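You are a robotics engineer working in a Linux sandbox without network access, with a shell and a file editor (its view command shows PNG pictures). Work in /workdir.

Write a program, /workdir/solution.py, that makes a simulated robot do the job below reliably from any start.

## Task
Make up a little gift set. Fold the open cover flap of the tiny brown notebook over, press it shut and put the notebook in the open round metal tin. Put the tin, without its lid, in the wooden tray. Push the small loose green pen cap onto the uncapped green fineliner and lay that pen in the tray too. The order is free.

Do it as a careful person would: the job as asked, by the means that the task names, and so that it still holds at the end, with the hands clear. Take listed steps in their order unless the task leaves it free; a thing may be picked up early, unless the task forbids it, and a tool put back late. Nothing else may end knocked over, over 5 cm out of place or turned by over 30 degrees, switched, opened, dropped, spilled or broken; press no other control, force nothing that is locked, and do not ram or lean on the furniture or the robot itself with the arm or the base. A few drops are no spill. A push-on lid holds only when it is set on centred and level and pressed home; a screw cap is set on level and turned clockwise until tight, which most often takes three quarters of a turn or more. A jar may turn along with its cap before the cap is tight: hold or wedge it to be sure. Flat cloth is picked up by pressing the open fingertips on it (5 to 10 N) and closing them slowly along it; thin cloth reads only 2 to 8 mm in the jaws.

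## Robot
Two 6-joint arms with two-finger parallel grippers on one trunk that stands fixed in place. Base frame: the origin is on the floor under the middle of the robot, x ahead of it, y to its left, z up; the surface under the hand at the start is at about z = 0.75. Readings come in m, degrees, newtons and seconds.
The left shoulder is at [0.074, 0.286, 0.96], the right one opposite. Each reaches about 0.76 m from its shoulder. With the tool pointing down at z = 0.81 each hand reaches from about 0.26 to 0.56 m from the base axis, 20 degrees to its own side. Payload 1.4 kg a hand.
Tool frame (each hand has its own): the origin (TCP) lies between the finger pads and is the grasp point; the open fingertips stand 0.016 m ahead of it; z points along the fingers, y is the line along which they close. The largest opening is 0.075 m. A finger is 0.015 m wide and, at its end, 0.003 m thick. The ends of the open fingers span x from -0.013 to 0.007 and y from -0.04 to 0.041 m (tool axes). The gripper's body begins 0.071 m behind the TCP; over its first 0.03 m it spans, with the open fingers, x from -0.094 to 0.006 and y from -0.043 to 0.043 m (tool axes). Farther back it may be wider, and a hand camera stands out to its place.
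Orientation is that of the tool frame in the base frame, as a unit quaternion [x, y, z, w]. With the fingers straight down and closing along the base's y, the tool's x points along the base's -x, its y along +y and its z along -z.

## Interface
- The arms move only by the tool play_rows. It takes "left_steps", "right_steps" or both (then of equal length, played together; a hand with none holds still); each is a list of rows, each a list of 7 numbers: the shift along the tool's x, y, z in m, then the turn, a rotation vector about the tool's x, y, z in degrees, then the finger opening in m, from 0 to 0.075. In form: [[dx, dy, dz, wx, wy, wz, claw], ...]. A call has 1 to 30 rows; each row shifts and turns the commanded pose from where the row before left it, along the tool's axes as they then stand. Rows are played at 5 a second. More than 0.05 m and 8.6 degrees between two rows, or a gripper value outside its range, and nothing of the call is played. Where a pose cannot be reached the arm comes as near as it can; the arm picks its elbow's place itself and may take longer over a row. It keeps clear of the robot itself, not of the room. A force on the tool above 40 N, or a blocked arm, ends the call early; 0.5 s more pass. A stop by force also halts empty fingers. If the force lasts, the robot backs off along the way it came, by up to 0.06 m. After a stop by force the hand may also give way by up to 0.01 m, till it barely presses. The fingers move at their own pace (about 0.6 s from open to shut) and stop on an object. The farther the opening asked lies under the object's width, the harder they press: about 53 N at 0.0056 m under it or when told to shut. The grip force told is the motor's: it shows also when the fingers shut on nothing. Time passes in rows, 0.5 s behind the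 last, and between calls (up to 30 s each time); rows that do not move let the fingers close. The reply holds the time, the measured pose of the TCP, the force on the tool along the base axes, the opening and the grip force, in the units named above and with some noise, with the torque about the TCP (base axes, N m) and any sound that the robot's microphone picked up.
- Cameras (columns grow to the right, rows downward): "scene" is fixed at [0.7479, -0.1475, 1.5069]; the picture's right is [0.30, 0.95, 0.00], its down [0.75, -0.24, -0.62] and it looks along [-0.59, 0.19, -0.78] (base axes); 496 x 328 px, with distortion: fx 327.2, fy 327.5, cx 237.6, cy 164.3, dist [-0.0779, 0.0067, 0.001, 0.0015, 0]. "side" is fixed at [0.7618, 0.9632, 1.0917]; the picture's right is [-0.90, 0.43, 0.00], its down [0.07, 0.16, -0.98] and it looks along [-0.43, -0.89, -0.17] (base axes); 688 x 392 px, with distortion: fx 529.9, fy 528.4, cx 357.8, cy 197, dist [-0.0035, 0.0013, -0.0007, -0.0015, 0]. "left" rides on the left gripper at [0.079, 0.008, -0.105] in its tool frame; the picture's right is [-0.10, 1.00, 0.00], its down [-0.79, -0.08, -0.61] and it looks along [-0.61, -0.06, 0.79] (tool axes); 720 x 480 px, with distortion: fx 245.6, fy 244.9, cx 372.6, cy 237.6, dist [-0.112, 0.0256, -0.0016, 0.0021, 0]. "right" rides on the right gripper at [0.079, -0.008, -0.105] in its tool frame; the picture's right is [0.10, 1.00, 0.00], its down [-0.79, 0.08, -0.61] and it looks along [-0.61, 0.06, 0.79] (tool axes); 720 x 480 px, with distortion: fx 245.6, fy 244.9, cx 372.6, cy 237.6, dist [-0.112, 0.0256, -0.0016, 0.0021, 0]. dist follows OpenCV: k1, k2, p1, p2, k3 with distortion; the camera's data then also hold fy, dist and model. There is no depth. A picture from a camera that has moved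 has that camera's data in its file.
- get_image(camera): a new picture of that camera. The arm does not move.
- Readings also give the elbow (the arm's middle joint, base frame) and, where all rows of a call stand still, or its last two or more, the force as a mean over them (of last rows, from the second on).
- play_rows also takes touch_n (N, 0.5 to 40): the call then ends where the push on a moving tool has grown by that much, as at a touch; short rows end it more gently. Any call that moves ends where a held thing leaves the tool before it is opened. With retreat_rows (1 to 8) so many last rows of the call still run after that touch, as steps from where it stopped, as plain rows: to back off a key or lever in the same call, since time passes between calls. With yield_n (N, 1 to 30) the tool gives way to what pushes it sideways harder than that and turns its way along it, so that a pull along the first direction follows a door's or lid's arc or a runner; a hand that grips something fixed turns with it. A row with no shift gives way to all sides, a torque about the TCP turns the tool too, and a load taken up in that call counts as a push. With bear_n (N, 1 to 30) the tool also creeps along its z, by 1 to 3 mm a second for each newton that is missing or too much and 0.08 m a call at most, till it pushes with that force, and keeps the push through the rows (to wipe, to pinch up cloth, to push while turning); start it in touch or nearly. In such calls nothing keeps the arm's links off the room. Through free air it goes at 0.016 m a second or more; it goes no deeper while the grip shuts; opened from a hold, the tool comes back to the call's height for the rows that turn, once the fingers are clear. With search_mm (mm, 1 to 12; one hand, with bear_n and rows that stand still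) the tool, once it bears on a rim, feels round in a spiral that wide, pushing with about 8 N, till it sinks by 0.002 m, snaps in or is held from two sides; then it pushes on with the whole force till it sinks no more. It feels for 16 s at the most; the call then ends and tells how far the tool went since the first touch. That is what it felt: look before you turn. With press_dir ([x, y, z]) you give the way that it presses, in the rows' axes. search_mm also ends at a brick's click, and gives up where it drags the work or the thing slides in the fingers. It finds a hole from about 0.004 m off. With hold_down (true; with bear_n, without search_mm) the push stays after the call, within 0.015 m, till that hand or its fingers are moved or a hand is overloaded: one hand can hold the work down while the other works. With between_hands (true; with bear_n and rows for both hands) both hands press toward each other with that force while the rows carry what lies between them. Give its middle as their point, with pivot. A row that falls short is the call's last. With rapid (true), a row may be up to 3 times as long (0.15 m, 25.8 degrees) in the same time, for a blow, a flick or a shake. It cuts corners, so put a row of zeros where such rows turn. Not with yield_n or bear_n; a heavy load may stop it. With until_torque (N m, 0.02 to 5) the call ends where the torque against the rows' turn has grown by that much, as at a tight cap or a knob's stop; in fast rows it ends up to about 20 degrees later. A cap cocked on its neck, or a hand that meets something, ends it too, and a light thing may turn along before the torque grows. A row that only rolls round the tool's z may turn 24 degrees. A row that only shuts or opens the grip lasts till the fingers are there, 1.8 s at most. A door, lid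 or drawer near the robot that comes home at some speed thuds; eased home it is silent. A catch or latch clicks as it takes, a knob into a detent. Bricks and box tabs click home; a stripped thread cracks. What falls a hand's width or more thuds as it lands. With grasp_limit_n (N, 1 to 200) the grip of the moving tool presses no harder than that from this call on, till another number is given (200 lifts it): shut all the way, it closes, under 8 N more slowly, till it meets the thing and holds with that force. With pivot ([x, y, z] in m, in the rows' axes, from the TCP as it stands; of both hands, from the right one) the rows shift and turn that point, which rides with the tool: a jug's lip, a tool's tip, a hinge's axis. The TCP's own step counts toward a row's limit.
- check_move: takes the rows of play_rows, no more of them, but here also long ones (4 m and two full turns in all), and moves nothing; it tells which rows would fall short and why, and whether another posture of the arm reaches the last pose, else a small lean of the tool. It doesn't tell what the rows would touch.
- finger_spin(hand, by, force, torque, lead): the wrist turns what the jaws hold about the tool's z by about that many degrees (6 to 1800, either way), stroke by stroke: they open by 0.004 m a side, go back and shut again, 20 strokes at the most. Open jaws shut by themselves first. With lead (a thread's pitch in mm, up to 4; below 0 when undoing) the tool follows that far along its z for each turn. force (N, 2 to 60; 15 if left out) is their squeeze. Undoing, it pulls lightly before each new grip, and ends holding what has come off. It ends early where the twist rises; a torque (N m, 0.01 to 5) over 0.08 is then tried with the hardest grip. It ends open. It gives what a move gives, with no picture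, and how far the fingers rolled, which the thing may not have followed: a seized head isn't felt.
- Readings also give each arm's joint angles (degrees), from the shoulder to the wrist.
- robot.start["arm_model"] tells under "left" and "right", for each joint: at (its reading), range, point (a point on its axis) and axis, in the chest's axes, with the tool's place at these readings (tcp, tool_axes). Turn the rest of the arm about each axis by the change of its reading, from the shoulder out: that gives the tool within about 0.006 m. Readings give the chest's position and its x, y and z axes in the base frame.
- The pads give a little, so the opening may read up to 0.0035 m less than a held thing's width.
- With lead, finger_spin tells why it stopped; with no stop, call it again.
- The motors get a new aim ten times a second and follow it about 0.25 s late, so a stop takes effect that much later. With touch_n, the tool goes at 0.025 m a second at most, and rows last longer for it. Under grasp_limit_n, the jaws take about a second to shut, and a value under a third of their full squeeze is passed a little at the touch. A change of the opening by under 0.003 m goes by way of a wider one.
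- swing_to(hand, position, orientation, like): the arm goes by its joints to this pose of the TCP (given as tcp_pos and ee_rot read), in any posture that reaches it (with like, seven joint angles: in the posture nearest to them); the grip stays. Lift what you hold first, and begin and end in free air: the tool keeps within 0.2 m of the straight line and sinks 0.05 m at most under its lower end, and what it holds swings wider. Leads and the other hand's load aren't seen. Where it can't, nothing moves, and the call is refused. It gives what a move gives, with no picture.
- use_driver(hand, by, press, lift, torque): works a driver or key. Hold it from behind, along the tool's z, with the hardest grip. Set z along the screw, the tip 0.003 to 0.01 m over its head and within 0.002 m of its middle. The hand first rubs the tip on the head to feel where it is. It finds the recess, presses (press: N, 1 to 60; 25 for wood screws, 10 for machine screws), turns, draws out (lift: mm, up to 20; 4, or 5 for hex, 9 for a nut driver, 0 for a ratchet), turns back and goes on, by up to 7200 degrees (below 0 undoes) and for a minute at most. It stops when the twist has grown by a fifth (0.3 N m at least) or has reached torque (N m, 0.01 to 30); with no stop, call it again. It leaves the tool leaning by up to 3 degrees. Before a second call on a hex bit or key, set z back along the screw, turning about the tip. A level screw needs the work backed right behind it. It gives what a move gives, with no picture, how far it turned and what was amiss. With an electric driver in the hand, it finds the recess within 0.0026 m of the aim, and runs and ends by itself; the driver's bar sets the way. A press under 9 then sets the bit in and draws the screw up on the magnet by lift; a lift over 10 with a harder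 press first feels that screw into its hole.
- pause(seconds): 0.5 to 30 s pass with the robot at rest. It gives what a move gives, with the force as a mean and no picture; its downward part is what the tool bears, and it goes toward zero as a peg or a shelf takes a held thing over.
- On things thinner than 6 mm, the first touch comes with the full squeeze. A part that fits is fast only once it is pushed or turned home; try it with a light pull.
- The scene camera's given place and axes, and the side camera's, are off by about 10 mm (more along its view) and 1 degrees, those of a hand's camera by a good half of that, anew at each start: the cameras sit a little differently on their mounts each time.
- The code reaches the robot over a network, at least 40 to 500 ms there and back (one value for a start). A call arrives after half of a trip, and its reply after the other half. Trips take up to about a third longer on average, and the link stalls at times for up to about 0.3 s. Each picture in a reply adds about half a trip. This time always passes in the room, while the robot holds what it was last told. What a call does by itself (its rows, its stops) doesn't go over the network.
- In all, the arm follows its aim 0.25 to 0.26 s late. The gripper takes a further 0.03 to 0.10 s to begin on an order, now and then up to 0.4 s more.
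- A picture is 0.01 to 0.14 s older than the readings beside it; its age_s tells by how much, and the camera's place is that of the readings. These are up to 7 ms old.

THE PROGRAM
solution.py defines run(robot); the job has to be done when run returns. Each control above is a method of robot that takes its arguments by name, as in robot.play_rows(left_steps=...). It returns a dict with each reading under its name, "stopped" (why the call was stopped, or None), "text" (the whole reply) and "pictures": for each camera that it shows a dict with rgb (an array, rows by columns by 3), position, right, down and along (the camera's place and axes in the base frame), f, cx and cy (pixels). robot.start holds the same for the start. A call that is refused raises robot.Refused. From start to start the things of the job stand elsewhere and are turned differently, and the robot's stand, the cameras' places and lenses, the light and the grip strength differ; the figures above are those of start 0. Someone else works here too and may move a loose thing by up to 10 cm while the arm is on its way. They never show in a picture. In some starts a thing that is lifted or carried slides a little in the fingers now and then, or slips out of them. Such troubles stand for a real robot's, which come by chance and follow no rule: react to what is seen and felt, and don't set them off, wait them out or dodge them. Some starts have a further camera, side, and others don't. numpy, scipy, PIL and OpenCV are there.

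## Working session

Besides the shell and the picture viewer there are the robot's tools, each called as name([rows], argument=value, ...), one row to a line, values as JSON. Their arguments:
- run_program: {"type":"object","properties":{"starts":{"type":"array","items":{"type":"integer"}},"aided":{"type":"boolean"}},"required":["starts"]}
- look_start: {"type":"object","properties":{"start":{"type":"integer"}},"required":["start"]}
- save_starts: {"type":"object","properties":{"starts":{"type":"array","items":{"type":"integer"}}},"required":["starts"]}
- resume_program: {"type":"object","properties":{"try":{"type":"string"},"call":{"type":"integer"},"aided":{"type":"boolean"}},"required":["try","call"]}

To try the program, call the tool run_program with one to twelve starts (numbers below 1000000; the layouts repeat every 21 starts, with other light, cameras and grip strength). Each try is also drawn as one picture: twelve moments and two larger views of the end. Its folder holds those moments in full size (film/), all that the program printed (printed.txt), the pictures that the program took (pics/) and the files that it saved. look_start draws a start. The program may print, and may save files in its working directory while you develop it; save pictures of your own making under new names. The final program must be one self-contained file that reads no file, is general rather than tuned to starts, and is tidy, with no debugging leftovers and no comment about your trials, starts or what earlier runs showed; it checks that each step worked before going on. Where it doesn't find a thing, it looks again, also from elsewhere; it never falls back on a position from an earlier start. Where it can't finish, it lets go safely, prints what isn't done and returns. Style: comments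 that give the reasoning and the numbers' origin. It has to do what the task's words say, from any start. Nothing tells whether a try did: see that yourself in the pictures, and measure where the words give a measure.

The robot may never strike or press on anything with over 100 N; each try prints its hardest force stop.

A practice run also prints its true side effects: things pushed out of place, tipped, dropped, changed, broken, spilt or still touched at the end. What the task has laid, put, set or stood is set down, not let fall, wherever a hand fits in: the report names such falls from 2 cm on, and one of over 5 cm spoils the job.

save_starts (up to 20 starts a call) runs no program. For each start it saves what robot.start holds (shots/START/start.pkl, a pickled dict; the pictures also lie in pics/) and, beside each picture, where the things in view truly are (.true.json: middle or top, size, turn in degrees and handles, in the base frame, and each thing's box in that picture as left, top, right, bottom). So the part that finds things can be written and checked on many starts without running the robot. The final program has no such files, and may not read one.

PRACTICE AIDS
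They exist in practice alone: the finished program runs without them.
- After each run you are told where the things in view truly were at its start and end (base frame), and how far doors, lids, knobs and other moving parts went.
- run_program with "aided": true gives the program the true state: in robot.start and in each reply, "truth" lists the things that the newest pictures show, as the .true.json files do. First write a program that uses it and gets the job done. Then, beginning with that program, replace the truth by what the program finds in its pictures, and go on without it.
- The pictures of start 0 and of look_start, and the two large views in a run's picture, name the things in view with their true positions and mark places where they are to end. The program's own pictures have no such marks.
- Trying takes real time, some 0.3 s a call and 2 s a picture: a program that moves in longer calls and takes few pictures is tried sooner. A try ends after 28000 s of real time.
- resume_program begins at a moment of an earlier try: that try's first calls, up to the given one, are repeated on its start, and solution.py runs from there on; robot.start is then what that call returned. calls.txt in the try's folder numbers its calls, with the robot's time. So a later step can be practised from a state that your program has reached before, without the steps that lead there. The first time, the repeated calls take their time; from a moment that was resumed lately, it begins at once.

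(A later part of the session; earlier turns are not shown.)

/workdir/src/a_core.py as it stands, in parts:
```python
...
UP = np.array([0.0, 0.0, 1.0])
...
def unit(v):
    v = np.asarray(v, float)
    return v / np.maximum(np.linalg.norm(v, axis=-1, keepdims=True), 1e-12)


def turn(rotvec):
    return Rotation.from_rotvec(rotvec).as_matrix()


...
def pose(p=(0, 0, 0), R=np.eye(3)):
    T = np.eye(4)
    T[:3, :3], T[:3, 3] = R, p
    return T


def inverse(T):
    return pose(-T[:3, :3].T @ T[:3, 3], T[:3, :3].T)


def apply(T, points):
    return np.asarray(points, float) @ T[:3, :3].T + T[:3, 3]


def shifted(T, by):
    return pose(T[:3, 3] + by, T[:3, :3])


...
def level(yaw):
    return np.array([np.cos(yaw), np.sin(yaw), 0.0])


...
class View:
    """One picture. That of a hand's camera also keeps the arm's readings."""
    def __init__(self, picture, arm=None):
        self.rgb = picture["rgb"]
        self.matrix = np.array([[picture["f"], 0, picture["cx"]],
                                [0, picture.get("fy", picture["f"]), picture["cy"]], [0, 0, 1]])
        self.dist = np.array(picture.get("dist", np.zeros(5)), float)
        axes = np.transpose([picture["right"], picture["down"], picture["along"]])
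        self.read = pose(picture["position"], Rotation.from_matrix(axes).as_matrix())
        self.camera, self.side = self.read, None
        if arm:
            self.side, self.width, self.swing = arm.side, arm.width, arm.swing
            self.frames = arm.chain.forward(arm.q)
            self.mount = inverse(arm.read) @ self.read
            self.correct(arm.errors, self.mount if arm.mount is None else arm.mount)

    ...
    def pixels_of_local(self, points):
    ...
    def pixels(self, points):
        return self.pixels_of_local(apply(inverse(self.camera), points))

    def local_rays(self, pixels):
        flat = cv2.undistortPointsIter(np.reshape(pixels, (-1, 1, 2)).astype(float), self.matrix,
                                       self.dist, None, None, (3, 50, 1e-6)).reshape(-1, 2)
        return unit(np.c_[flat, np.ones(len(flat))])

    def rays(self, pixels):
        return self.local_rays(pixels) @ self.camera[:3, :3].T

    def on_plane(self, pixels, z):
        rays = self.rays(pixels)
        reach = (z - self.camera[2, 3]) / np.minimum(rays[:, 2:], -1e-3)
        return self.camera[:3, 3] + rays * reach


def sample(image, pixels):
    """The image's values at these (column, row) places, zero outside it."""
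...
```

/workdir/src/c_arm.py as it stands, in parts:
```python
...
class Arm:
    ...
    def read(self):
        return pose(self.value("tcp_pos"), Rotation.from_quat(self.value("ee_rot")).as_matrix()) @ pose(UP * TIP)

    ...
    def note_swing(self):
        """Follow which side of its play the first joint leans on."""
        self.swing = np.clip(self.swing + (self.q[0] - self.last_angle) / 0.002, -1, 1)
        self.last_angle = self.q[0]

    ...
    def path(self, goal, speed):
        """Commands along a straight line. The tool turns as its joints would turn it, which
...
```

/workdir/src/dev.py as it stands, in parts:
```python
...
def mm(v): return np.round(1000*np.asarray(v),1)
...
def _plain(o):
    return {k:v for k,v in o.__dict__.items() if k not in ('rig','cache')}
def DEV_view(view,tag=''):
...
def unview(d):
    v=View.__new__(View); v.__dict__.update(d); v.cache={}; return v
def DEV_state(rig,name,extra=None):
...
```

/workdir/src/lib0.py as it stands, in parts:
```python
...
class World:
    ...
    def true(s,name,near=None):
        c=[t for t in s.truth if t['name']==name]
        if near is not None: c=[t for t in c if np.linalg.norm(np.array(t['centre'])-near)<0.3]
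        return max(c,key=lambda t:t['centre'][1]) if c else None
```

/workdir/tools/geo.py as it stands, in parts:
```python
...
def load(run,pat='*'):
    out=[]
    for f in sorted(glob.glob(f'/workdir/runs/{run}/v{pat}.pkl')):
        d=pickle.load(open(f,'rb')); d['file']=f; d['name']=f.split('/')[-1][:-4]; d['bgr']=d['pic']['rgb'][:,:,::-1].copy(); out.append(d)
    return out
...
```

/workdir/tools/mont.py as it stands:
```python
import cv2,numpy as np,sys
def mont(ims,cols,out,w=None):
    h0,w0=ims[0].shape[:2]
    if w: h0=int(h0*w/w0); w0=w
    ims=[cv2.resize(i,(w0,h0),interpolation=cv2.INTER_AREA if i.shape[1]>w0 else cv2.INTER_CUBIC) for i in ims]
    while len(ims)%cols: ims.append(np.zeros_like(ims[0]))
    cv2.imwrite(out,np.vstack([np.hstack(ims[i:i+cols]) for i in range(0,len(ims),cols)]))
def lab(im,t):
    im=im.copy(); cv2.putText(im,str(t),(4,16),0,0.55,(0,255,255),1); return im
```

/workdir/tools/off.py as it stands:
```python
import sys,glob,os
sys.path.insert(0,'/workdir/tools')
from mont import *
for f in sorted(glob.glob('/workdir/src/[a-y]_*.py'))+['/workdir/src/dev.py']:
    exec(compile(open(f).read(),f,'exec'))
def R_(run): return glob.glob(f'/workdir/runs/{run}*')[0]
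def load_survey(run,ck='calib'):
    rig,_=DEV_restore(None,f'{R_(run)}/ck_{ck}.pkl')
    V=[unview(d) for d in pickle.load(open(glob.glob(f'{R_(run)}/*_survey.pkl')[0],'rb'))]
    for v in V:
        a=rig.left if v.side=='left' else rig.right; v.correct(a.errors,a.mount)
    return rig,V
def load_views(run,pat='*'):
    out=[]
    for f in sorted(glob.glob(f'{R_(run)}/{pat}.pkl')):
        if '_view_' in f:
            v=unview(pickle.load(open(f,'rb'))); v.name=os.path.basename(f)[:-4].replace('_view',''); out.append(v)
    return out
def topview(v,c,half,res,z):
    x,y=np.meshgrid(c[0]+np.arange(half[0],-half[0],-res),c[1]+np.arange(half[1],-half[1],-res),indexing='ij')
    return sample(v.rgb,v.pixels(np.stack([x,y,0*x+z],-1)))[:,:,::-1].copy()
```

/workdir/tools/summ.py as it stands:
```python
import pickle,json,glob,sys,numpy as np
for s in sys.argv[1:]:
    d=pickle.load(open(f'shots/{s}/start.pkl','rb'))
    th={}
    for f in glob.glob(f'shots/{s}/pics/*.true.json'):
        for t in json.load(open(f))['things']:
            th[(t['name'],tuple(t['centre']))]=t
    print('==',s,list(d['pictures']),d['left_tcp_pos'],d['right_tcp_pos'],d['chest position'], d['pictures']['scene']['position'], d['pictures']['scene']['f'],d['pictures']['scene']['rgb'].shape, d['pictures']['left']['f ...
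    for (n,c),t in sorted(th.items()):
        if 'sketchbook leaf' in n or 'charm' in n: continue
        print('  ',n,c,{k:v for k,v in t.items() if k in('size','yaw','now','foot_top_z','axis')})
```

```bash
cd /workdir; cat > /tmp/t.py <<'E'
exec(open('/workdir/tools/off.py').read())
import json
rows={};ims=[]
for s in range(41):
  if not os.path.exists(f'/workdir/shots/{s}'): continue
  for cam in('left','right'):
    im=cv2.imread(f'/workdir/shots/{s}/pics/000_{cam}.png')[:,:,::-1].astype(np.float32); b=cv2.GaussianBlur(im,(0,0),0.8)
    T=json.load(open(f'/workdir/shots/{s}/pics/000_{cam}.true.json'))['things']
    def box(n):
        c=[t for t in T if t['name']==n and 'box' in t and t['centre'][1]>-0.1-(0.2 if 'pen' not in n else 0)]
        if not c: return None
        l,t,r,bo=max(c,key=lambda t:t['centre'][1])['box']; return b[max(t,0):bo,max(l,0):r].reshape(-1,3)
    g=b[350:470,330:420].reshape(-1,3); g=g[g.sum(1)<np.percentile(g.sum(1),80)].mean(0)
    o={'grip':g}
    u=b[:200].reshape(-1,3); m=u[(u[:,2]>1.2*u[:,0])&(u[:,1]>30)]; o['mat']=np.median(m,0)
    for k,n,f,q in(('pen','fineliner pen',lambda c:c[:,1]-c[:,[0,2]].max(1),97),('tray','wooden display tray',lambda c:c[:,0]-c[:,2],75),('cover','tiny notebook cover',lambda c:c[:,0]-c[:,1],90),('page','tiny notebook',lambda c:c.min(1),85)):
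        c=box(n)
        if c is not None and len(c)>50: v=f(c); o[k]=c[v>=np.percentile(v,q)].mean(0)
    for k,c in o.items():
        w=c/o['mat']*[0.64,1,1.17]; gw=c/g
        rows.setdefault(k,[]).append([c[1],c[0]/c[1],c[2]/c[1],w[0]/w[1],w[2]/w[1],gw[0]/gw[1],gw[2]/gw[1],gw[1]])
    rows.setdefault('noise',[]).append([(im-cv2.GaussianBlur(im,(0,0),2))[445:475,340:400].std()])
    if cam=='left' and s>=21: ims.append(lab(im[:330,110:640,::-1].astype(np.uint8),s))
for k,r in rows.items(): print(k,*[np.percentile(r,p,axis=0).round(2) for p in(3,50,97)],sep='\n   ')
mont(ims,5,'/workdir/v/a.png',w=340)
E
sleep 45; python3 /tmp/t.py; python3 tools/summ.py 21 22 32| grep -E "==|tin |tray|notebook \(" | cut -c1-150
```

```text
grip
   [14.78  0.89  0.84  0.85  0.92  1.    1.    1.  ]
   [23.79  1.01  0.93  0.95  0.98  1.    1.    1.  ]
   [44.88  1.14  1.06  1.    1.06  1.    1.    1.  ]
mat
   [64.15  0.63  1.03  0.64  1.17  0.64  1.11  2.07]
   [83.49  0.68  1.11  0.64  1.17  0.67  1.2   3.65]
   [126.49   0.74   1.21   0.64   1.17   0.76   1.27   5.3 ]
pen
   [113.04   0.67   0.69   0.65   0.76   0.66   0.74   3.41]
   [133.96   0.71   0.75   0.67   0.78   0.71   0.8    5.46]
   [195.87   0.79   0.82   0.72   0.84   0.8    0.88   9.33]
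tray
   [83.43  1.23  0.47  1.18  0.51  1.24  0.51  2.54]
   [105.16   1.36   0.52   1.28   0.54   1.34   0.55   4.26]
   [155.53   1.5    0.61   1.34   0.64   1.54   0.66   7.56]
cover
   [30.81  1.11  0.42  1.05  0.47  1.05  0.48  0.87]
   [41.04  1.87  0.49  1.77  0.51  1.86  0.52  1.69]
   [72.7   2.12  0.87  1.88  0.94  2.11  1.    3.28]
page
   [146.46   0.95   0.9    0.9    0.95   0.92   0.93   4.68]
   [190.88   1.     0.95   0.94   1.     0.98   1.02   7.7 ]
   [249.74   1.08   1.     0.98   1.03   1.1    1.09  12.06]
noise
   [0.7]
   [1.38]
   [2.81]
== 21 ['scene', 'right', 'left', 'side'] [0.2648, 0.0646, 0.9694] [0.3207, -0.2287, 0.9686] [-0.0002, -0.0001, 0.9601] [0.6987 0.011  1.5575] 315.5 (3
   round tin (0.214, -0.083, 0.764) {'size': [0.078, 0.078, 0.027], 'yaw': -163.0, 'foot_top_z': [0.75, 0.777]}
   tiny notebook (0.32, -0.134, 0.753) {'size': [0.038, 0.053, 0.005], 'yaw': -90.0, 'foot_top_z': [0.75, 0.755]}
   wooden display tray (0.486, 0.073, 0.759) {'size': [0.2, 0.11, 0.018], 'yaw': 86.0, 'foot_top_z': [0.75, 0.768]}
== 22 ['scene', 'right', 'left', 'side'] [0.2579, 0.0929, 1.0016] [0.2855, -0.1705, 1.0306] [0.0, -0.0001, 0.9599] [ 0.6854 -0.3961  1.4612] 364.4 (32
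   round tin (0.293, -0.035, 0.764) {'size': [0.078, 0.078, 0.027], 'yaw': -34.0, 'foot_top_z': [0.75, 0.777]}
   tiny notebook (0.37, -0.134, 0.753) {'size': [0.038, 0.053, 0.005], 'yaw': -90.0, 'foot_top_z': [0.75, 0.755]}
   wooden display tray (0.534, 0.061, 0.759) {'size': [0.2, 0.11, 0.018], 'yaw': -87.0, 'foot_top_z': [0.75, 0.768]}
== 32 ['scene', 'right', 'left', 'side'] [0.3026, 0.1383, 0.9688] [0.2502, -0.4777, 0.9668] [-0.0001, -0.0, 0.96] [ 0.3072 -0.628   1.5799] 420.7 (328
   round tin (0.416, -0.046, 0.764) {'size': [0.078, 0.078, 0.027], 'yaw': -53.0, 'foot_top_z': [0.75, 0.777]}
   tiny notebook (0.52, -0.134, 0.753) {'size': [0.038, 0.053, 0.005], 'yaw': -90.0, 'foot_top_z': [0.75, 0.755]}
   wooden display tray (0.618, 0.114, 0.759) {'size': [0.2, 0.11, 0.018], 'yaw': -112.0, 'foot_top_z': [0.75, 0.768]}
```

View /workdir/v/a.png

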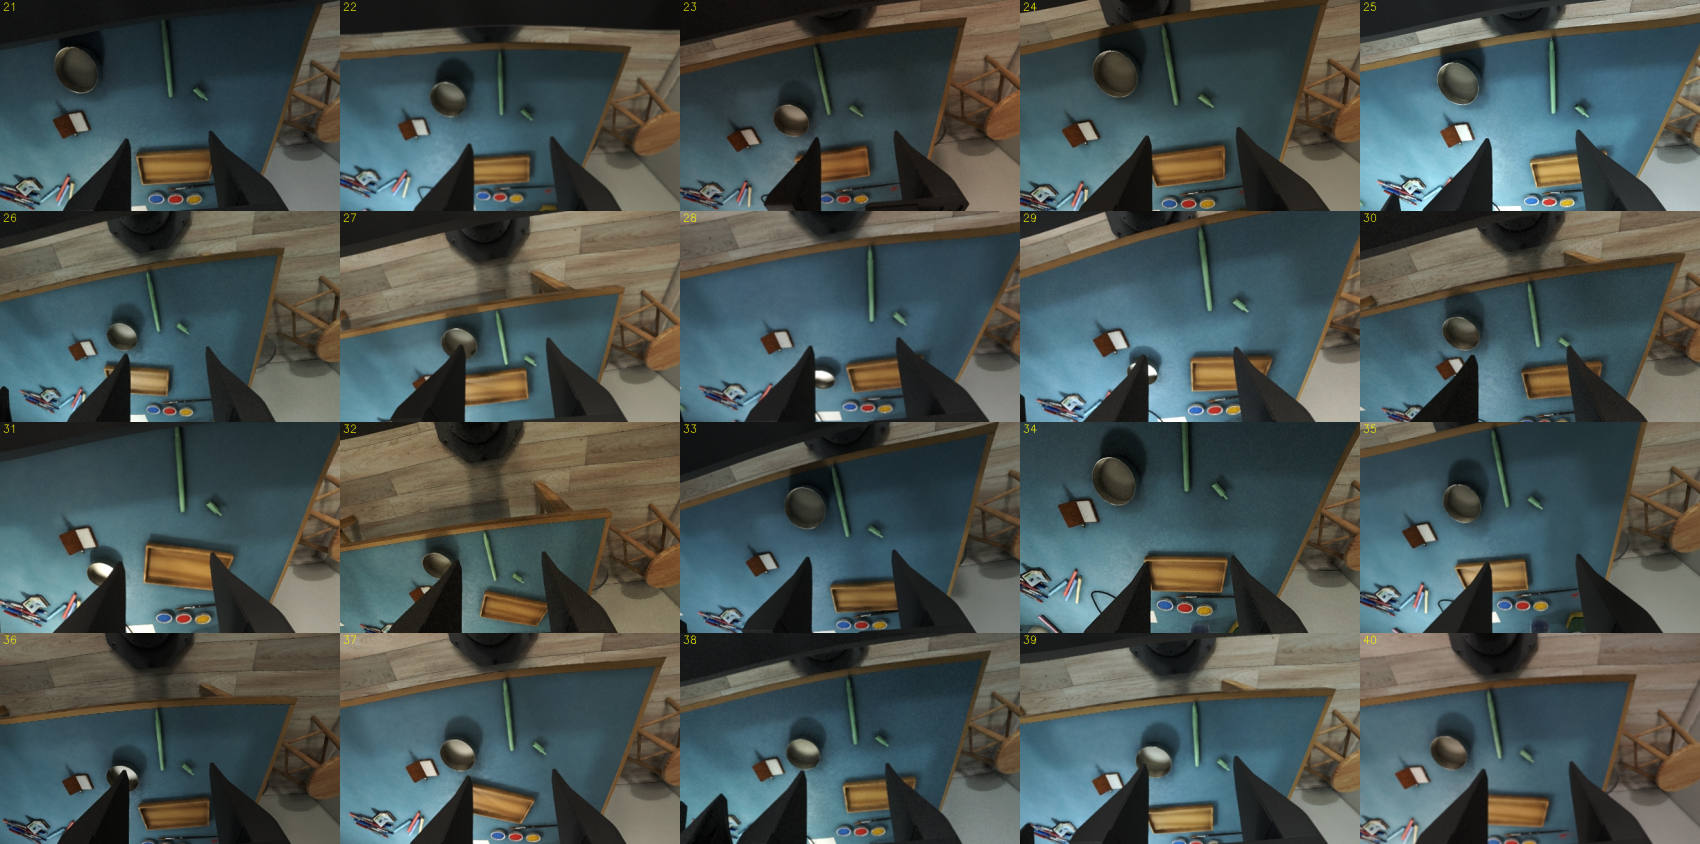

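```bash
cd /workdir; cat > /tmp/t.py <<'E'
exec(open('/workdir/tools/off.py').read())
rig,V=load_survey('006_start7')
def old(run,rig):
    out=[]
    for f in sorted(glob.glob(f'/workdir/runs/{run}/v*.pkl')):
        d=pickle.load(open(f,'rb'))
        if d['cam']=='scene': continue
        rig.reading=d['r']; a=getattr(rig,d['cam']); a.note_swing(); out.append(View(d['pic'],a))
    return out
W=old('004_start7',rig)
def grid(im,res):
    n=round(0.005/res); o=im.copy(); o[::n]=255; o[:,::n]=255; return cv2.addWeighted(np.clip(im*1.3,0,255).astype(np.uint8),0.8,o,0.2,0)
def tv(v,px,z,half,res,yaw=0):
    c=v.on_plane([px],z)[0]; print(c)
    a,b=np.meshgrid(np.arange(-half[0],half[0],res),np.arange(half[1],-half[1],-res))
    P=c+a[...,None]*level(yaw)+b[...,None]*level(yaw+np.pi/2)
    return grid(sample(v.rgb,v.pixels(P))[:,:,::-1].copy(),res)
A=tv(W[3],(520,130),0.7545,(0.08,0.0125),0.0001,0.0)
B=np.hstack([tv(W[0],(355,80),0.755,(0.025,0.015),0.0001,np.radians(45)),tv(W[2],(355,90),0.755,(0.025,0.015),0.0001,np.radians(45)),np.zeros((300,600,3),np.uint8)])
C=np.hstack([tv(W[4],(385,75),0.7565,(0.04,0.03),0.0001),tv(V[6],V[6].pixels([[0.561,0.164,0.768]])[0],0.768,(0.1,0.075),0.00025,np.radians(95))])
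cv2.imwrite('/workdir/v/a.png',np.vstack([A[:,:1600],B[:,:1600],C[:,:1600]]))
E
python3 /tmp/t.py
```

```text
[0.3431 0.1174 0.7545]
[0.4042 0.1803 0.755 ]
[0.3997 0.1725 0.755 ]
[ 0.4151 -0.0992  0.7565]
[0.561 0.164 0.768]
```

View /workdir/v/a.png

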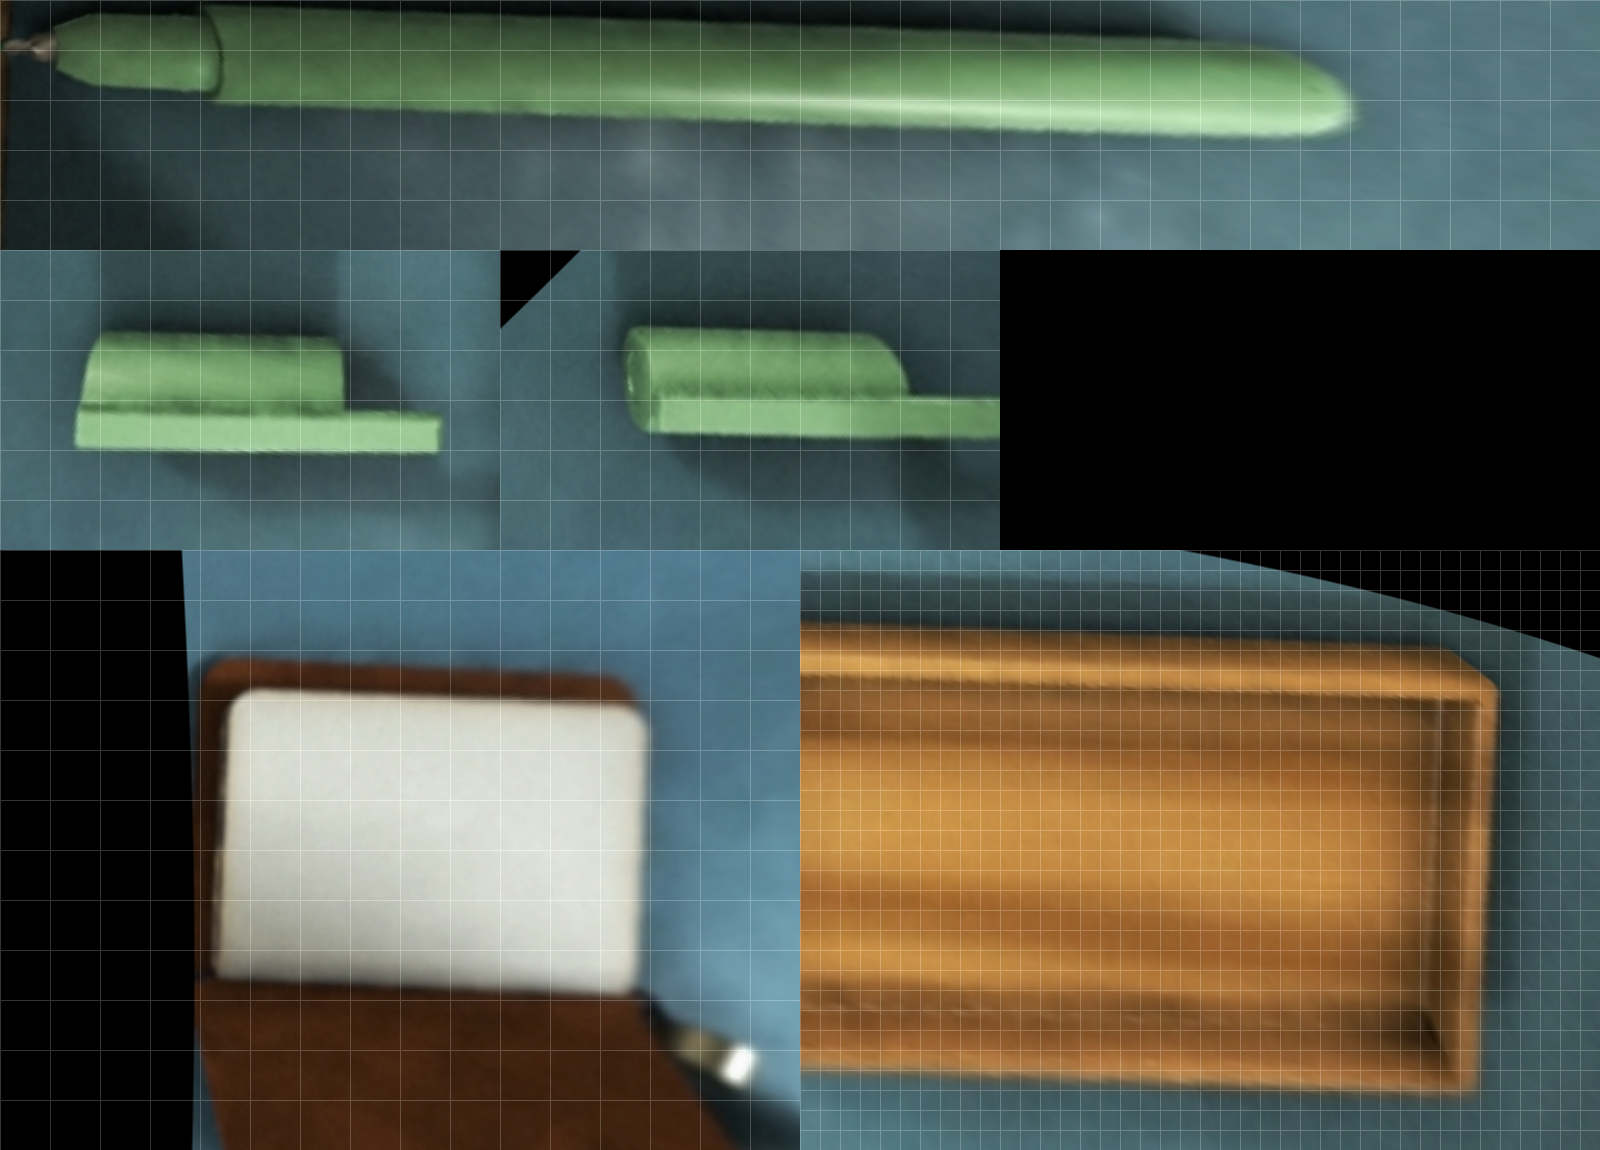

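```bash
cd /workdir; cat > src/ab_vision.py <<'E'
# ---------------------------------------------------------------- the things
# Sizes are in m, measured on close pictures. Each shape is a list of convex lumps of points.

def box(x, y, z, corner=0.0):
    """Corner points of a block with these ranges; its upright edges may be chamfered."""
    flat = [(x[i] + (corner - 2 * corner * i) * k, y[j] + (corner - 2 * corner * j) * (1 - k))
            for i in (0, 1) for j in (0, 1) for k in ((0, 1) if corner else (0,))]
    return np.array([(*point, height) for point in flat for height in z])


def lathe(*profile):
    """Points of a round body along x, from (x, radius) pairs."""
    angles = np.linspace(0, 2 * np.pi, 20, endpoint=False)
    return np.array([(x, r * np.cos(a), r * np.sin(a)) for x, r in profile for a in angles])


# Pen and cap share a frame: its origin is the pen's shoulder, where the cap's mouth comes to sit,
# and x runs toward the nib and the cap's closed end. The cap's clip lies toward z.
PEN_RADIUS, BARREL, NIB = 0.0046, 0.118, 0.023
CAP_RADIUS, CAP_LENGTH, CLIP_OVERHANG = 0.0048, 0.0265, 0.0105
PEN = [lathe((-BARREL, 0.0040), (-BARREL + 0.003, PEN_RADIUS), (0, PEN_RADIUS)),
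       lathe((-0.002, 0.0037), (0.0125, 0.0037), (0.017, 0.0018))]       # the green parts only
CAP = [lathe((0, CAP_RADIUS), (CAP_LENGTH, CAP_RADIUS)),
       box((-CLIP_OVERHANG, CAP_LENGTH), (-0.0015, 0.0015), (0.0050, 0.0066))]

# The notebook's frame lies on the desk under its middle; x runs along the spine, y away from it.
BOOK_HALF = np.array([0.025, 0.0185])
BOOK_TOP, COVER_WIDTH = 0.008, 0.0345
HINGE = np.array([0, -0.016, 0.004])


def book_shape(angle):
    """The notebook with its cover open by this angle."""
    length, width = np.outer(BOOK_HALF, (-1, 1))
    cover = box(length, width, (BOOK_TOP - 0.0015, BOOK_TOP), 0.0015)
    return [box(length, width, (0, 0.0015), 0.0015), box((-0.023, 0.023), (-0.016, 0.0155), (0, 0.0063), 0.001),
            box(length, (width[0], HINGE[1]), (0, 0.005)), (cover - HINGE) @ turn([angle, 0, 0]).T + HINGE]


TIN_RADIUS, TIN_HEIGHT = 0.0385, 0.027      # to the middle of its rolled rim
TRAY_HALF = np.array([0.100, 0.055])
TRAY_HEIGHT, TRAY_WALL, TRAY_FLOOR = 0.018, 0.006, 0.004
TRAY = [box(*np.outer(TRAY_HALF, (-1, 1)), (0, TRAY_HEIGHT), 0.001)]


# ---------------------------------------------------------------- outlines

class Colours:
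    """Sorts pixels by colour. Their values are scaled so that the blue mat reads MAT, which takes
    out the light's and the camera's cast and leaves white paper neutral."""

    MAT = np.array([0.68, 1.0, 1.18], np.float32)

    def __init__(self, values):
        red, green, blue = np.moveaxis(values + 0.03, -1, 0)    # the offset calms the grain in the dark
        self.mat = (blue > 1.22 * red) & (blue > 0.98 * green)
        self.green = green > 1.08 * np.maximum(red, blue) + 0.025           # the pen: 0.71, 1, 0.79
        self.wood = (red > 1.1 * green) & (blue < 0.78 * green)             # the tray: 1.36, 1, 0.55
        self.brown = (red > 1.35 * green + 0.02) & (blue < 0.9 * green)     # the cover: 1.9, 1, 0.5
        self.white = (red > 1.2) & (red > 0.85 * green) & (blue > 0.8 * green)
        self.dark = (np.maximum(red, blue) < 0.62) & ~(self.mat | self.green | self.wood | self.brown)
        self.notebook = self.brown | self.white


def balanced(view):
    """The picture scaled to the mat, and its colours."""
    if view.colours is None:
        rgb = view.rgb.astype(np.float32)
        some = rgb[::4, ::4].reshape(-1, 3)
        blueness = (some[:, 2] + 10) / (some[:, 0] + 10)
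        mat = np.median(some[blueness >= min(1.25, np.percentile(blueness, 95))], axis=0)
        view.values = rgb * Colours.MAT / np.maximum(mat, 1)
        view.colours = Colours(cv2.GaussianBlur(view.values, (0, 0), 0.9))
    return view.values, view.colours


def blobs(view, colour, smallest=25):
    """The pixels (column, row) of each connected patch of a colour."""
    mask = getattr(balanced(view)[1], colour).astype(np.uint8)
    mask = cv2.morphologyEx(mask, cv2.MORPH_OPEN, np.ones((3, 3)))
    mask = cv2.morphologyEx(mask, cv2.MORPH_CLOSE, np.ones((5, 5) if colour == "notebook" else (3, 3)))
    labels, stats = cv2.connectedComponentsWithStats(mask)[1:3]
    return [np.argwhere(labels[top:top + height, left:left + width] == label)[:, ::-1] + [left, top]
            for label, (left, top, width, height, area) in enumerate(stats) if label and area >= smallest]


class Outline:
    """The edge of a patch as rays from the camera, given in some frame (the room's if none)."""

    def __init__(self, view, patch, frame=np.eye(4)):
        values = balanced(view)[0]
        self.view, self.patch, self.frame = view, patch, frame
        corner = patch.min(axis=0) - 8
        mask = np.zeros((np.ptp(patch, axis=0) + 17)[::-1], np.uint8)
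        mask[patch[:, 1] - corner[1], patch[:, 0] - corner[0]] = 1
        edge = np.vstack(cv2.findContours(mask, cv2.RETR_EXTERNAL, cv2.CHAIN_APPROX_NONE)[0])[:, 0]
        edge = edge[::1 + len(edge) // 240]
        slope = np.gradient(cv2.GaussianBlur(mask.astype(np.float32), (0, 0), 1.5))
        outward = -unit(np.stack([slope[k][edge[:, 1], edge[:, 0]] for k in (1, 0)], axis=1))
        # The true edge lies where the colour is half-way between those inside and outside.
        steps = np.linspace(-2, 3, 11)
        profile = sample(values, (edge + corner)[:, None] + steps[:, None] * outward[:, None])
        change = profile[:, :1] - profile[:, -1:]
        share = np.sum((profile - profile[:, -1:]) * change, axis=2) / (np.sum(change ** 2, axis=2) + 1e-6)
        self.pixels = edge + corner + outward * (steps[0] - 0.25 + 0.5 * np.clip(share, 0, 1).sum(axis=1))[:, None]
        # Where a black gripper or the picture's border ends the patch, the thing may go on behind it.
        self.free = ~Colours(sample(cv2.blur(values, (3, 3)), self.pixels + 3.5 * outward)).dark
        camera = inverse(frame) @ view.camera
        self.origin = camera[:3, 3]
        self.rays = view.local_rays(self.pixels) @ camera[:3, :3].T
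        middle = unit(self.rays.mean(axis=0))
        across = unit(np.cross(middle, camera[:3, 0]))
        self.axes = np.array([across, np.cross(middle, across), middle])

    def misses(self, lumps):
        """How many pixels each ray passes outside the lumps' silhouette (below zero: inside)."""
        outside = np.full(len(self.rays), np.inf)
        for lump in lumps:
            points = lump - self.origin
            local = points @ self.axes.T
            flat = local[:, :2] / np.maximum(local[:, 2:], 1e-3)
            hull = points[cv2.convexHull(flat.astype(np.float32), returnPoints=False)[:, 0]]
            normals = unit(np.cross(np.roll(hull, -1, axis=0), hull))
            outside = np.minimum(outside, (self.rays @ normals.T).max(axis=1))
        return self.view.matrix[0, 0] * np.where(self.free, outside, np.maximum(outside, 0))

    def agreement(self, lumps):
        """The overlap of patch and silhouette (0 to 1), and the share of the silhouette that is in sight."""
        dark = balanced(self.view)[1].dark
        drawn = np.zeros(np.add(dark.shape, 400), np.uint8)
        for lump in lumps:
            corners = cv2.convexHull((16 * (self.view.pixels(apply(self.frame, lump)) + 200)).astype(np.int32))
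            cv2.fillConvexPoly(drawn, corners, 1, shift=4)
        shown = (drawn[200:-200, 200:-200] > 0) & ~dark
        common = shown[self.patch[:, 1], self.patch[:, 0]].sum()
        return common / (shown.sum() + len(self.patch) - common), shown.sum() / max(1, drawn.sum())


def fit(shape, guess, outlines, spread, angle=0.0, angle_spread=0.0, steps=25):
    """Move a shape from a guess till its silhouette meets the outlines. spread tells how far off
    the guess may be: three shifts along the frame's axes, three turns about the thing's own.
    A shape that is a function has an angle, too. Returns the pose, the angle and the mean miss."""
    scale = np.r_[spread, angle_spread]
    loose = scale > 0

    def state(x):
        change = np.zeros(7)
        change[loose] = x * scale[loose]
        return pose(guess[:3, 3] + change[:3], guess[:3, :3] @ turn(change[3:6])), angle + change[6]

    def misses(x):
        return np.concatenate([outline.misses(placed(shape, *state(x))) for outline in outlines])

    def residuals(x):
        pixels = misses(x)
        # Misses of more than a pixel count ever less: a shadow or a neighbour may have bitten in.
        return np.r_[np.sign(pixels) * np.sqrt(np.log1p(pixels ** 2) + 0.1 * np.abs(pixels) ** 1.5), x]

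    best = least_squares(residuals, np.zeros(loose.sum()), max_nfev=steps, ftol=1e-3, diff_step=1e-4).x
    return (*state(best), np.minimum(np.abs(misses(best)), 4).mean())


def placed(shape, T, angle=0.0):
    return [apply(T, lump) for lump in (shape(angle) if callable(shape) else shape)]


E
python3 - <<'E'
import re
p='/workdir/src/a_core.py'; s=open(p).read()
s=s.replace("        self.camera, self.side = self.read, None\n","        self.camera, self.side = self.read, None\n        self.values = self.colours = None\n"); open(p,'w').write(s)
p='/workdir/src/dev.py'; s=open(p).read()
s=s.replace("('rig','cache')","('rig','values','colours','edges')").replace("v.cache={}","v.values=v.colours=v.edges=None"); open(p,'w').write(s)
E
cat >> tools/off.py <<'E'
def old(run,rig):
    out=[]
    for f in sorted(glob.glob(f'/workdir/runs/{run}/v*.pkl')):
        d=pickle.load(open(f,'rb'))
        if d['cam']=='scene': continue
        rig.reading=d['r']; a=getattr(rig,d['cam']); a.note_swing(); out.append(View(d['pic'],a))
    return out
def R_(run):
    return '/workdir/runs/'+run if os.path.isdir('/workdir/runs/'+run) else glob.glob(f'/workdir/runs/{run}*')[0]
def overlay(v,lumps,outs=(),size=400,frame=np.eye(4),text='',pad=12,centre=None,half=None,gain=1.3):
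    P=[v.pixels(apply(frame,l)) for l in lumps]; A=np.vstack(P+[o.pixels for o in outs]).clip([-20,-20],[740,500])
    c=(A.min(0)+A.max(0))/2 if centre is None else np.array(centre); h=half or np.ptp(A,axis=0).max()/2+pad; k=size/2/h
    M=np.array([[k,0,size/2-k*c[0]],[0,k,size/2-k*c[1]]])
    im=cv2.warpAffine(np.clip(v.rgb[:,:,::-1]*gain,0,255).astype(np.uint8),M,(size,size),flags=cv2.INTER_CUBIC)
    f=lambda p:((p@M[:,:2].T+M[:,2])*16).clip(-1e6,1e6).astype(np.int32)
    for l in lumps:
        L=apply(inverse(v.camera)@frame,l); h=L[cv2.convexHull((L[:,:2]/np.maximum(L[:,2:],1e-3)).astype(np.float32),returnPoints=False)[:,0]]
        t=np.linspace(0,1,8)[:,None,None]; h=(h*(1-t)+np.roll(h,-1,0)*t).transpose(1,0,2).reshape(-1,3)
        cv2.polylines(im,[f(v.pixels_of_local(h))],True,(255,255,255),1,cv2.LINE_AA,4)
    for o in outs:
        for p,fr in zip(f(o.pixels),o.free): cv2.circle(im,tuple(map(int,p)),16,(0,0,255) if fr else (255,0,255),-1,cv2.LINE_AA,4)
    return lab(im,text)
E
cat > /tmp/t.py <<'E'
exec(open('/workdir/tools/off.py').read())
rig,V=load_survey('006_start7')
W=old('004_start7',rig); X=old('005_start7',rig)
def near(v,col,p,r):
    c=[b for b in blobs(v,col) if np.linalg.norm(v.on_plane(b[::5],p[2]).mean(0)-p)<r]
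    return Outline(v,max(c,key=len)) if c else None
def shape_fit(fn,p0,sig,T0,outs,name):
    Ts=[]
    keep=[]
    for o in outs:
        c=o.view.on_plane(o.patch[::3],T0[2,3]+0.003).mean(0); m=np.vstack(placed(fn(p0),T0)); m=(m.min(0)+m.max(0))/2
        T,_,e=fit(fn(p0),shifted(T0,(c-m)*[1,1,0]*(name=='cap')),[o],[.02,.02,.01,.01,.01,.2],steps=60)
        a=o.agreement(placed(fn(p0),T))
        if a[0]>0.75 and a[1]>0.75: Ts.append(T); keep.append(o)
    idx=np.argsort([-len(o.patch) for o in keep])[:10]; Ts=[Ts[i] for i in idx]; keep=[keep[i] for i in idx]
    n=len(p0)
    def st(x): return p0+x[:n]*sig,[pose(T[:3,3]+y[:3]*0.01,T[:3,:3]@turn(y[3:]*[.007,.007,.1])) for T,y in zip(Ts,x[n:].reshape(-1,6))]
    def res(x):
        p,TT=st(x); s=fn(p); return np.r_[np.concatenate([o.misses(placed(s,T)) for o,T in zip(keep,TT)]),x]
    r=least_squares(res,np.zeros(n+6*len(Ts)),loss='cauchy',f_scale=0.7,max_nfev=25,diff_step=1e-4); p,TT=st(r.x)
    print(name,len(keep),p.round(2),'z',mm([T[2,3]-T0[2,3] for T in TT]),np.median(np.abs(r.fun)))
    return [overlay(o.view,placed(fn(p),T),[o]) for o,T in list(zip(keep,TT))[:4]]
ims=[]
off=np.array([0,-0.012,0])
def go(name,col,p,r,fn,p0,sig,T0,views):
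    ims.extend(shape_fit(fn,np.array(p0,float),np.array(sig),T0,[o for o in (near(v,col,np.array(p)+off,r) for v in views) if o],name))
m=1e-3
go('cap','green',(0.391,0.191,0.756),0.025,lambda p:[l@turn([p[5],0,0]).T*m for l in (lathe((0,p[0]),(p[1],p[6])),box((p[1]-37,p[1]),(-p[2],p[2]),(p[3],p[4])))],[4.8,26.5,1.5,5,6.6,-0.5,4.8],[1,2,1,1,1,.5,1],pose([0.40,0.183,0.7548],turn(UP*np.radians(225))),W[:4]+V)
go('pen','green',(0.319,0.13,0.755),0.045,lambda p:[l*m for l in (lathe((-118,p[1]),(-115,p[0]),(0,p[0])),lathe((-2,p[2]),(p[3],p[6]),(p[4],p[5])))],[4.6,4,3.7,12.5,17,1.8,3.7],[1,1,1,2,2,1,1],pose([0.28,0.12,0.7546],turn(UP*np.radians(178))),W[:4]+V+X)
def bk(p):
    H=np.array([0,-16,4]); c=box((-25,25),(p[2],p[3]),(p[4]-1.5,p[4]),1.5)
    return [l*m for l in (box((-25,25),(p[0],p[1]),(0,p[8]),1.5),box((-p[5],p[5]),(-16,p[6]),(0,p[7]),1),box((-25,25),(p[0],-16),(0,5)),(c-H)@turn([np.radians(131.4),0,0]).T+H)]
go('book','notebook',(0.42,-0.10,0.756),0.04,bk,[-18.5,18.5,-17,18.5,8,23,15.5,6.3,1.5],[2,2,2,2,1,1,1,.5,.5],pose([0.418,-0.099,0.75],turn(UP*-0.03)),W[4:]+V+X)
go('tray','wood',(0.561,0.164,0.76),0.05,lambda p:[np.vstack([box((-100,100),(-p[0],p[0]),(p[1],p[1]),p[3]),box((-100+p[2],100-p[2]),(-p[0]+p[2],p[0]-p[2]),(0,0),p[3])])*m],[55,18,0,1],[2,2,3,1],pose([0.57,0.145,0.75],turn(UP*np.radians(93))),V)
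mont(ims,4,'/workdir/v/a.png')
E
time python3 /tmp/t.py
```

```text
Traceback (most recent call last):
  File "/tmp/t.py", line 28, in <module>
    go('cap','green',(0.391,0.191,0.756),0.025,lambda p:[l@turn([p[5],0,0]).T*m for l in (lathe((0,p[0]),(p[1],p[6])),box((p[1]-37,p[1]),(-p[2],p[2]),(p[3],p[4])))],[4.8,26.5,1.5,5,6.6,-0.5,4.8],[1,2,1,1,1,.5,1],pose([0.40,0.183,0.7548],turn(UP*np.radians(225))),W[:4]+V)
    ~~^^^^^^^^^^^^^^^^^^^^^^^^^^^^^^^^^^^^^^^^^^^^^^^^^^^^^^^^^^^^^^^^^^^^^^^^^^^^^^^^^^^^^^^^^^^^^^^^^^^^^^^^^^^^^^^^^^^^^^^^^^^^^^^^^^^^^^^^^^^^^^^^^^^^^^^^^^^^^^^^^^^^^^^^^^^^^^^^^^^^^^^^^^^^^^^^^^^^^^^^^^^^^^^^^^^^^^^^^^^^^^^^^^^^^^^^^^^^^^^^^^^^^^^^^^^^^^^^^^^^^^^^^
  File "/tmp/t.py", line 26, in go
    ims.extend(shape_fit(fn,np.array(p0,float),np.array(sig),T0,[o for o in (near(v,col,np.array(p)+off,r) for v in views) if o],name))
                                                                            ^^^^^^^^^^^^^^^^^^^^^^^^^^^^^^^^^^^^^^^^^^^^^^
  File "/tmp/t.py", line 26, in <genexpr>
    ims.extend(shape_fit(fn,np.array(p0,float),np.array(sig),T0,[o for o in (near(v,col,np.array(p)+off,r) for v in views) if o],name))
                                                                             ~~~~^^^^^^^^^^^^^^^^^^^^^^^^^
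  File "/tmp/t.py", line 5, in near
    c=[b for b in blobs(v,col) if np.linalg.norm(v.on_plane(b[::5],p[2]).mean(0)-p)<r]
                  ^^^^^
NameError: name 'blobs' is not defined. Did you mean: 'glob'?

real	0m0.518s
user	0m0.590s
sys	0m0.095s
```

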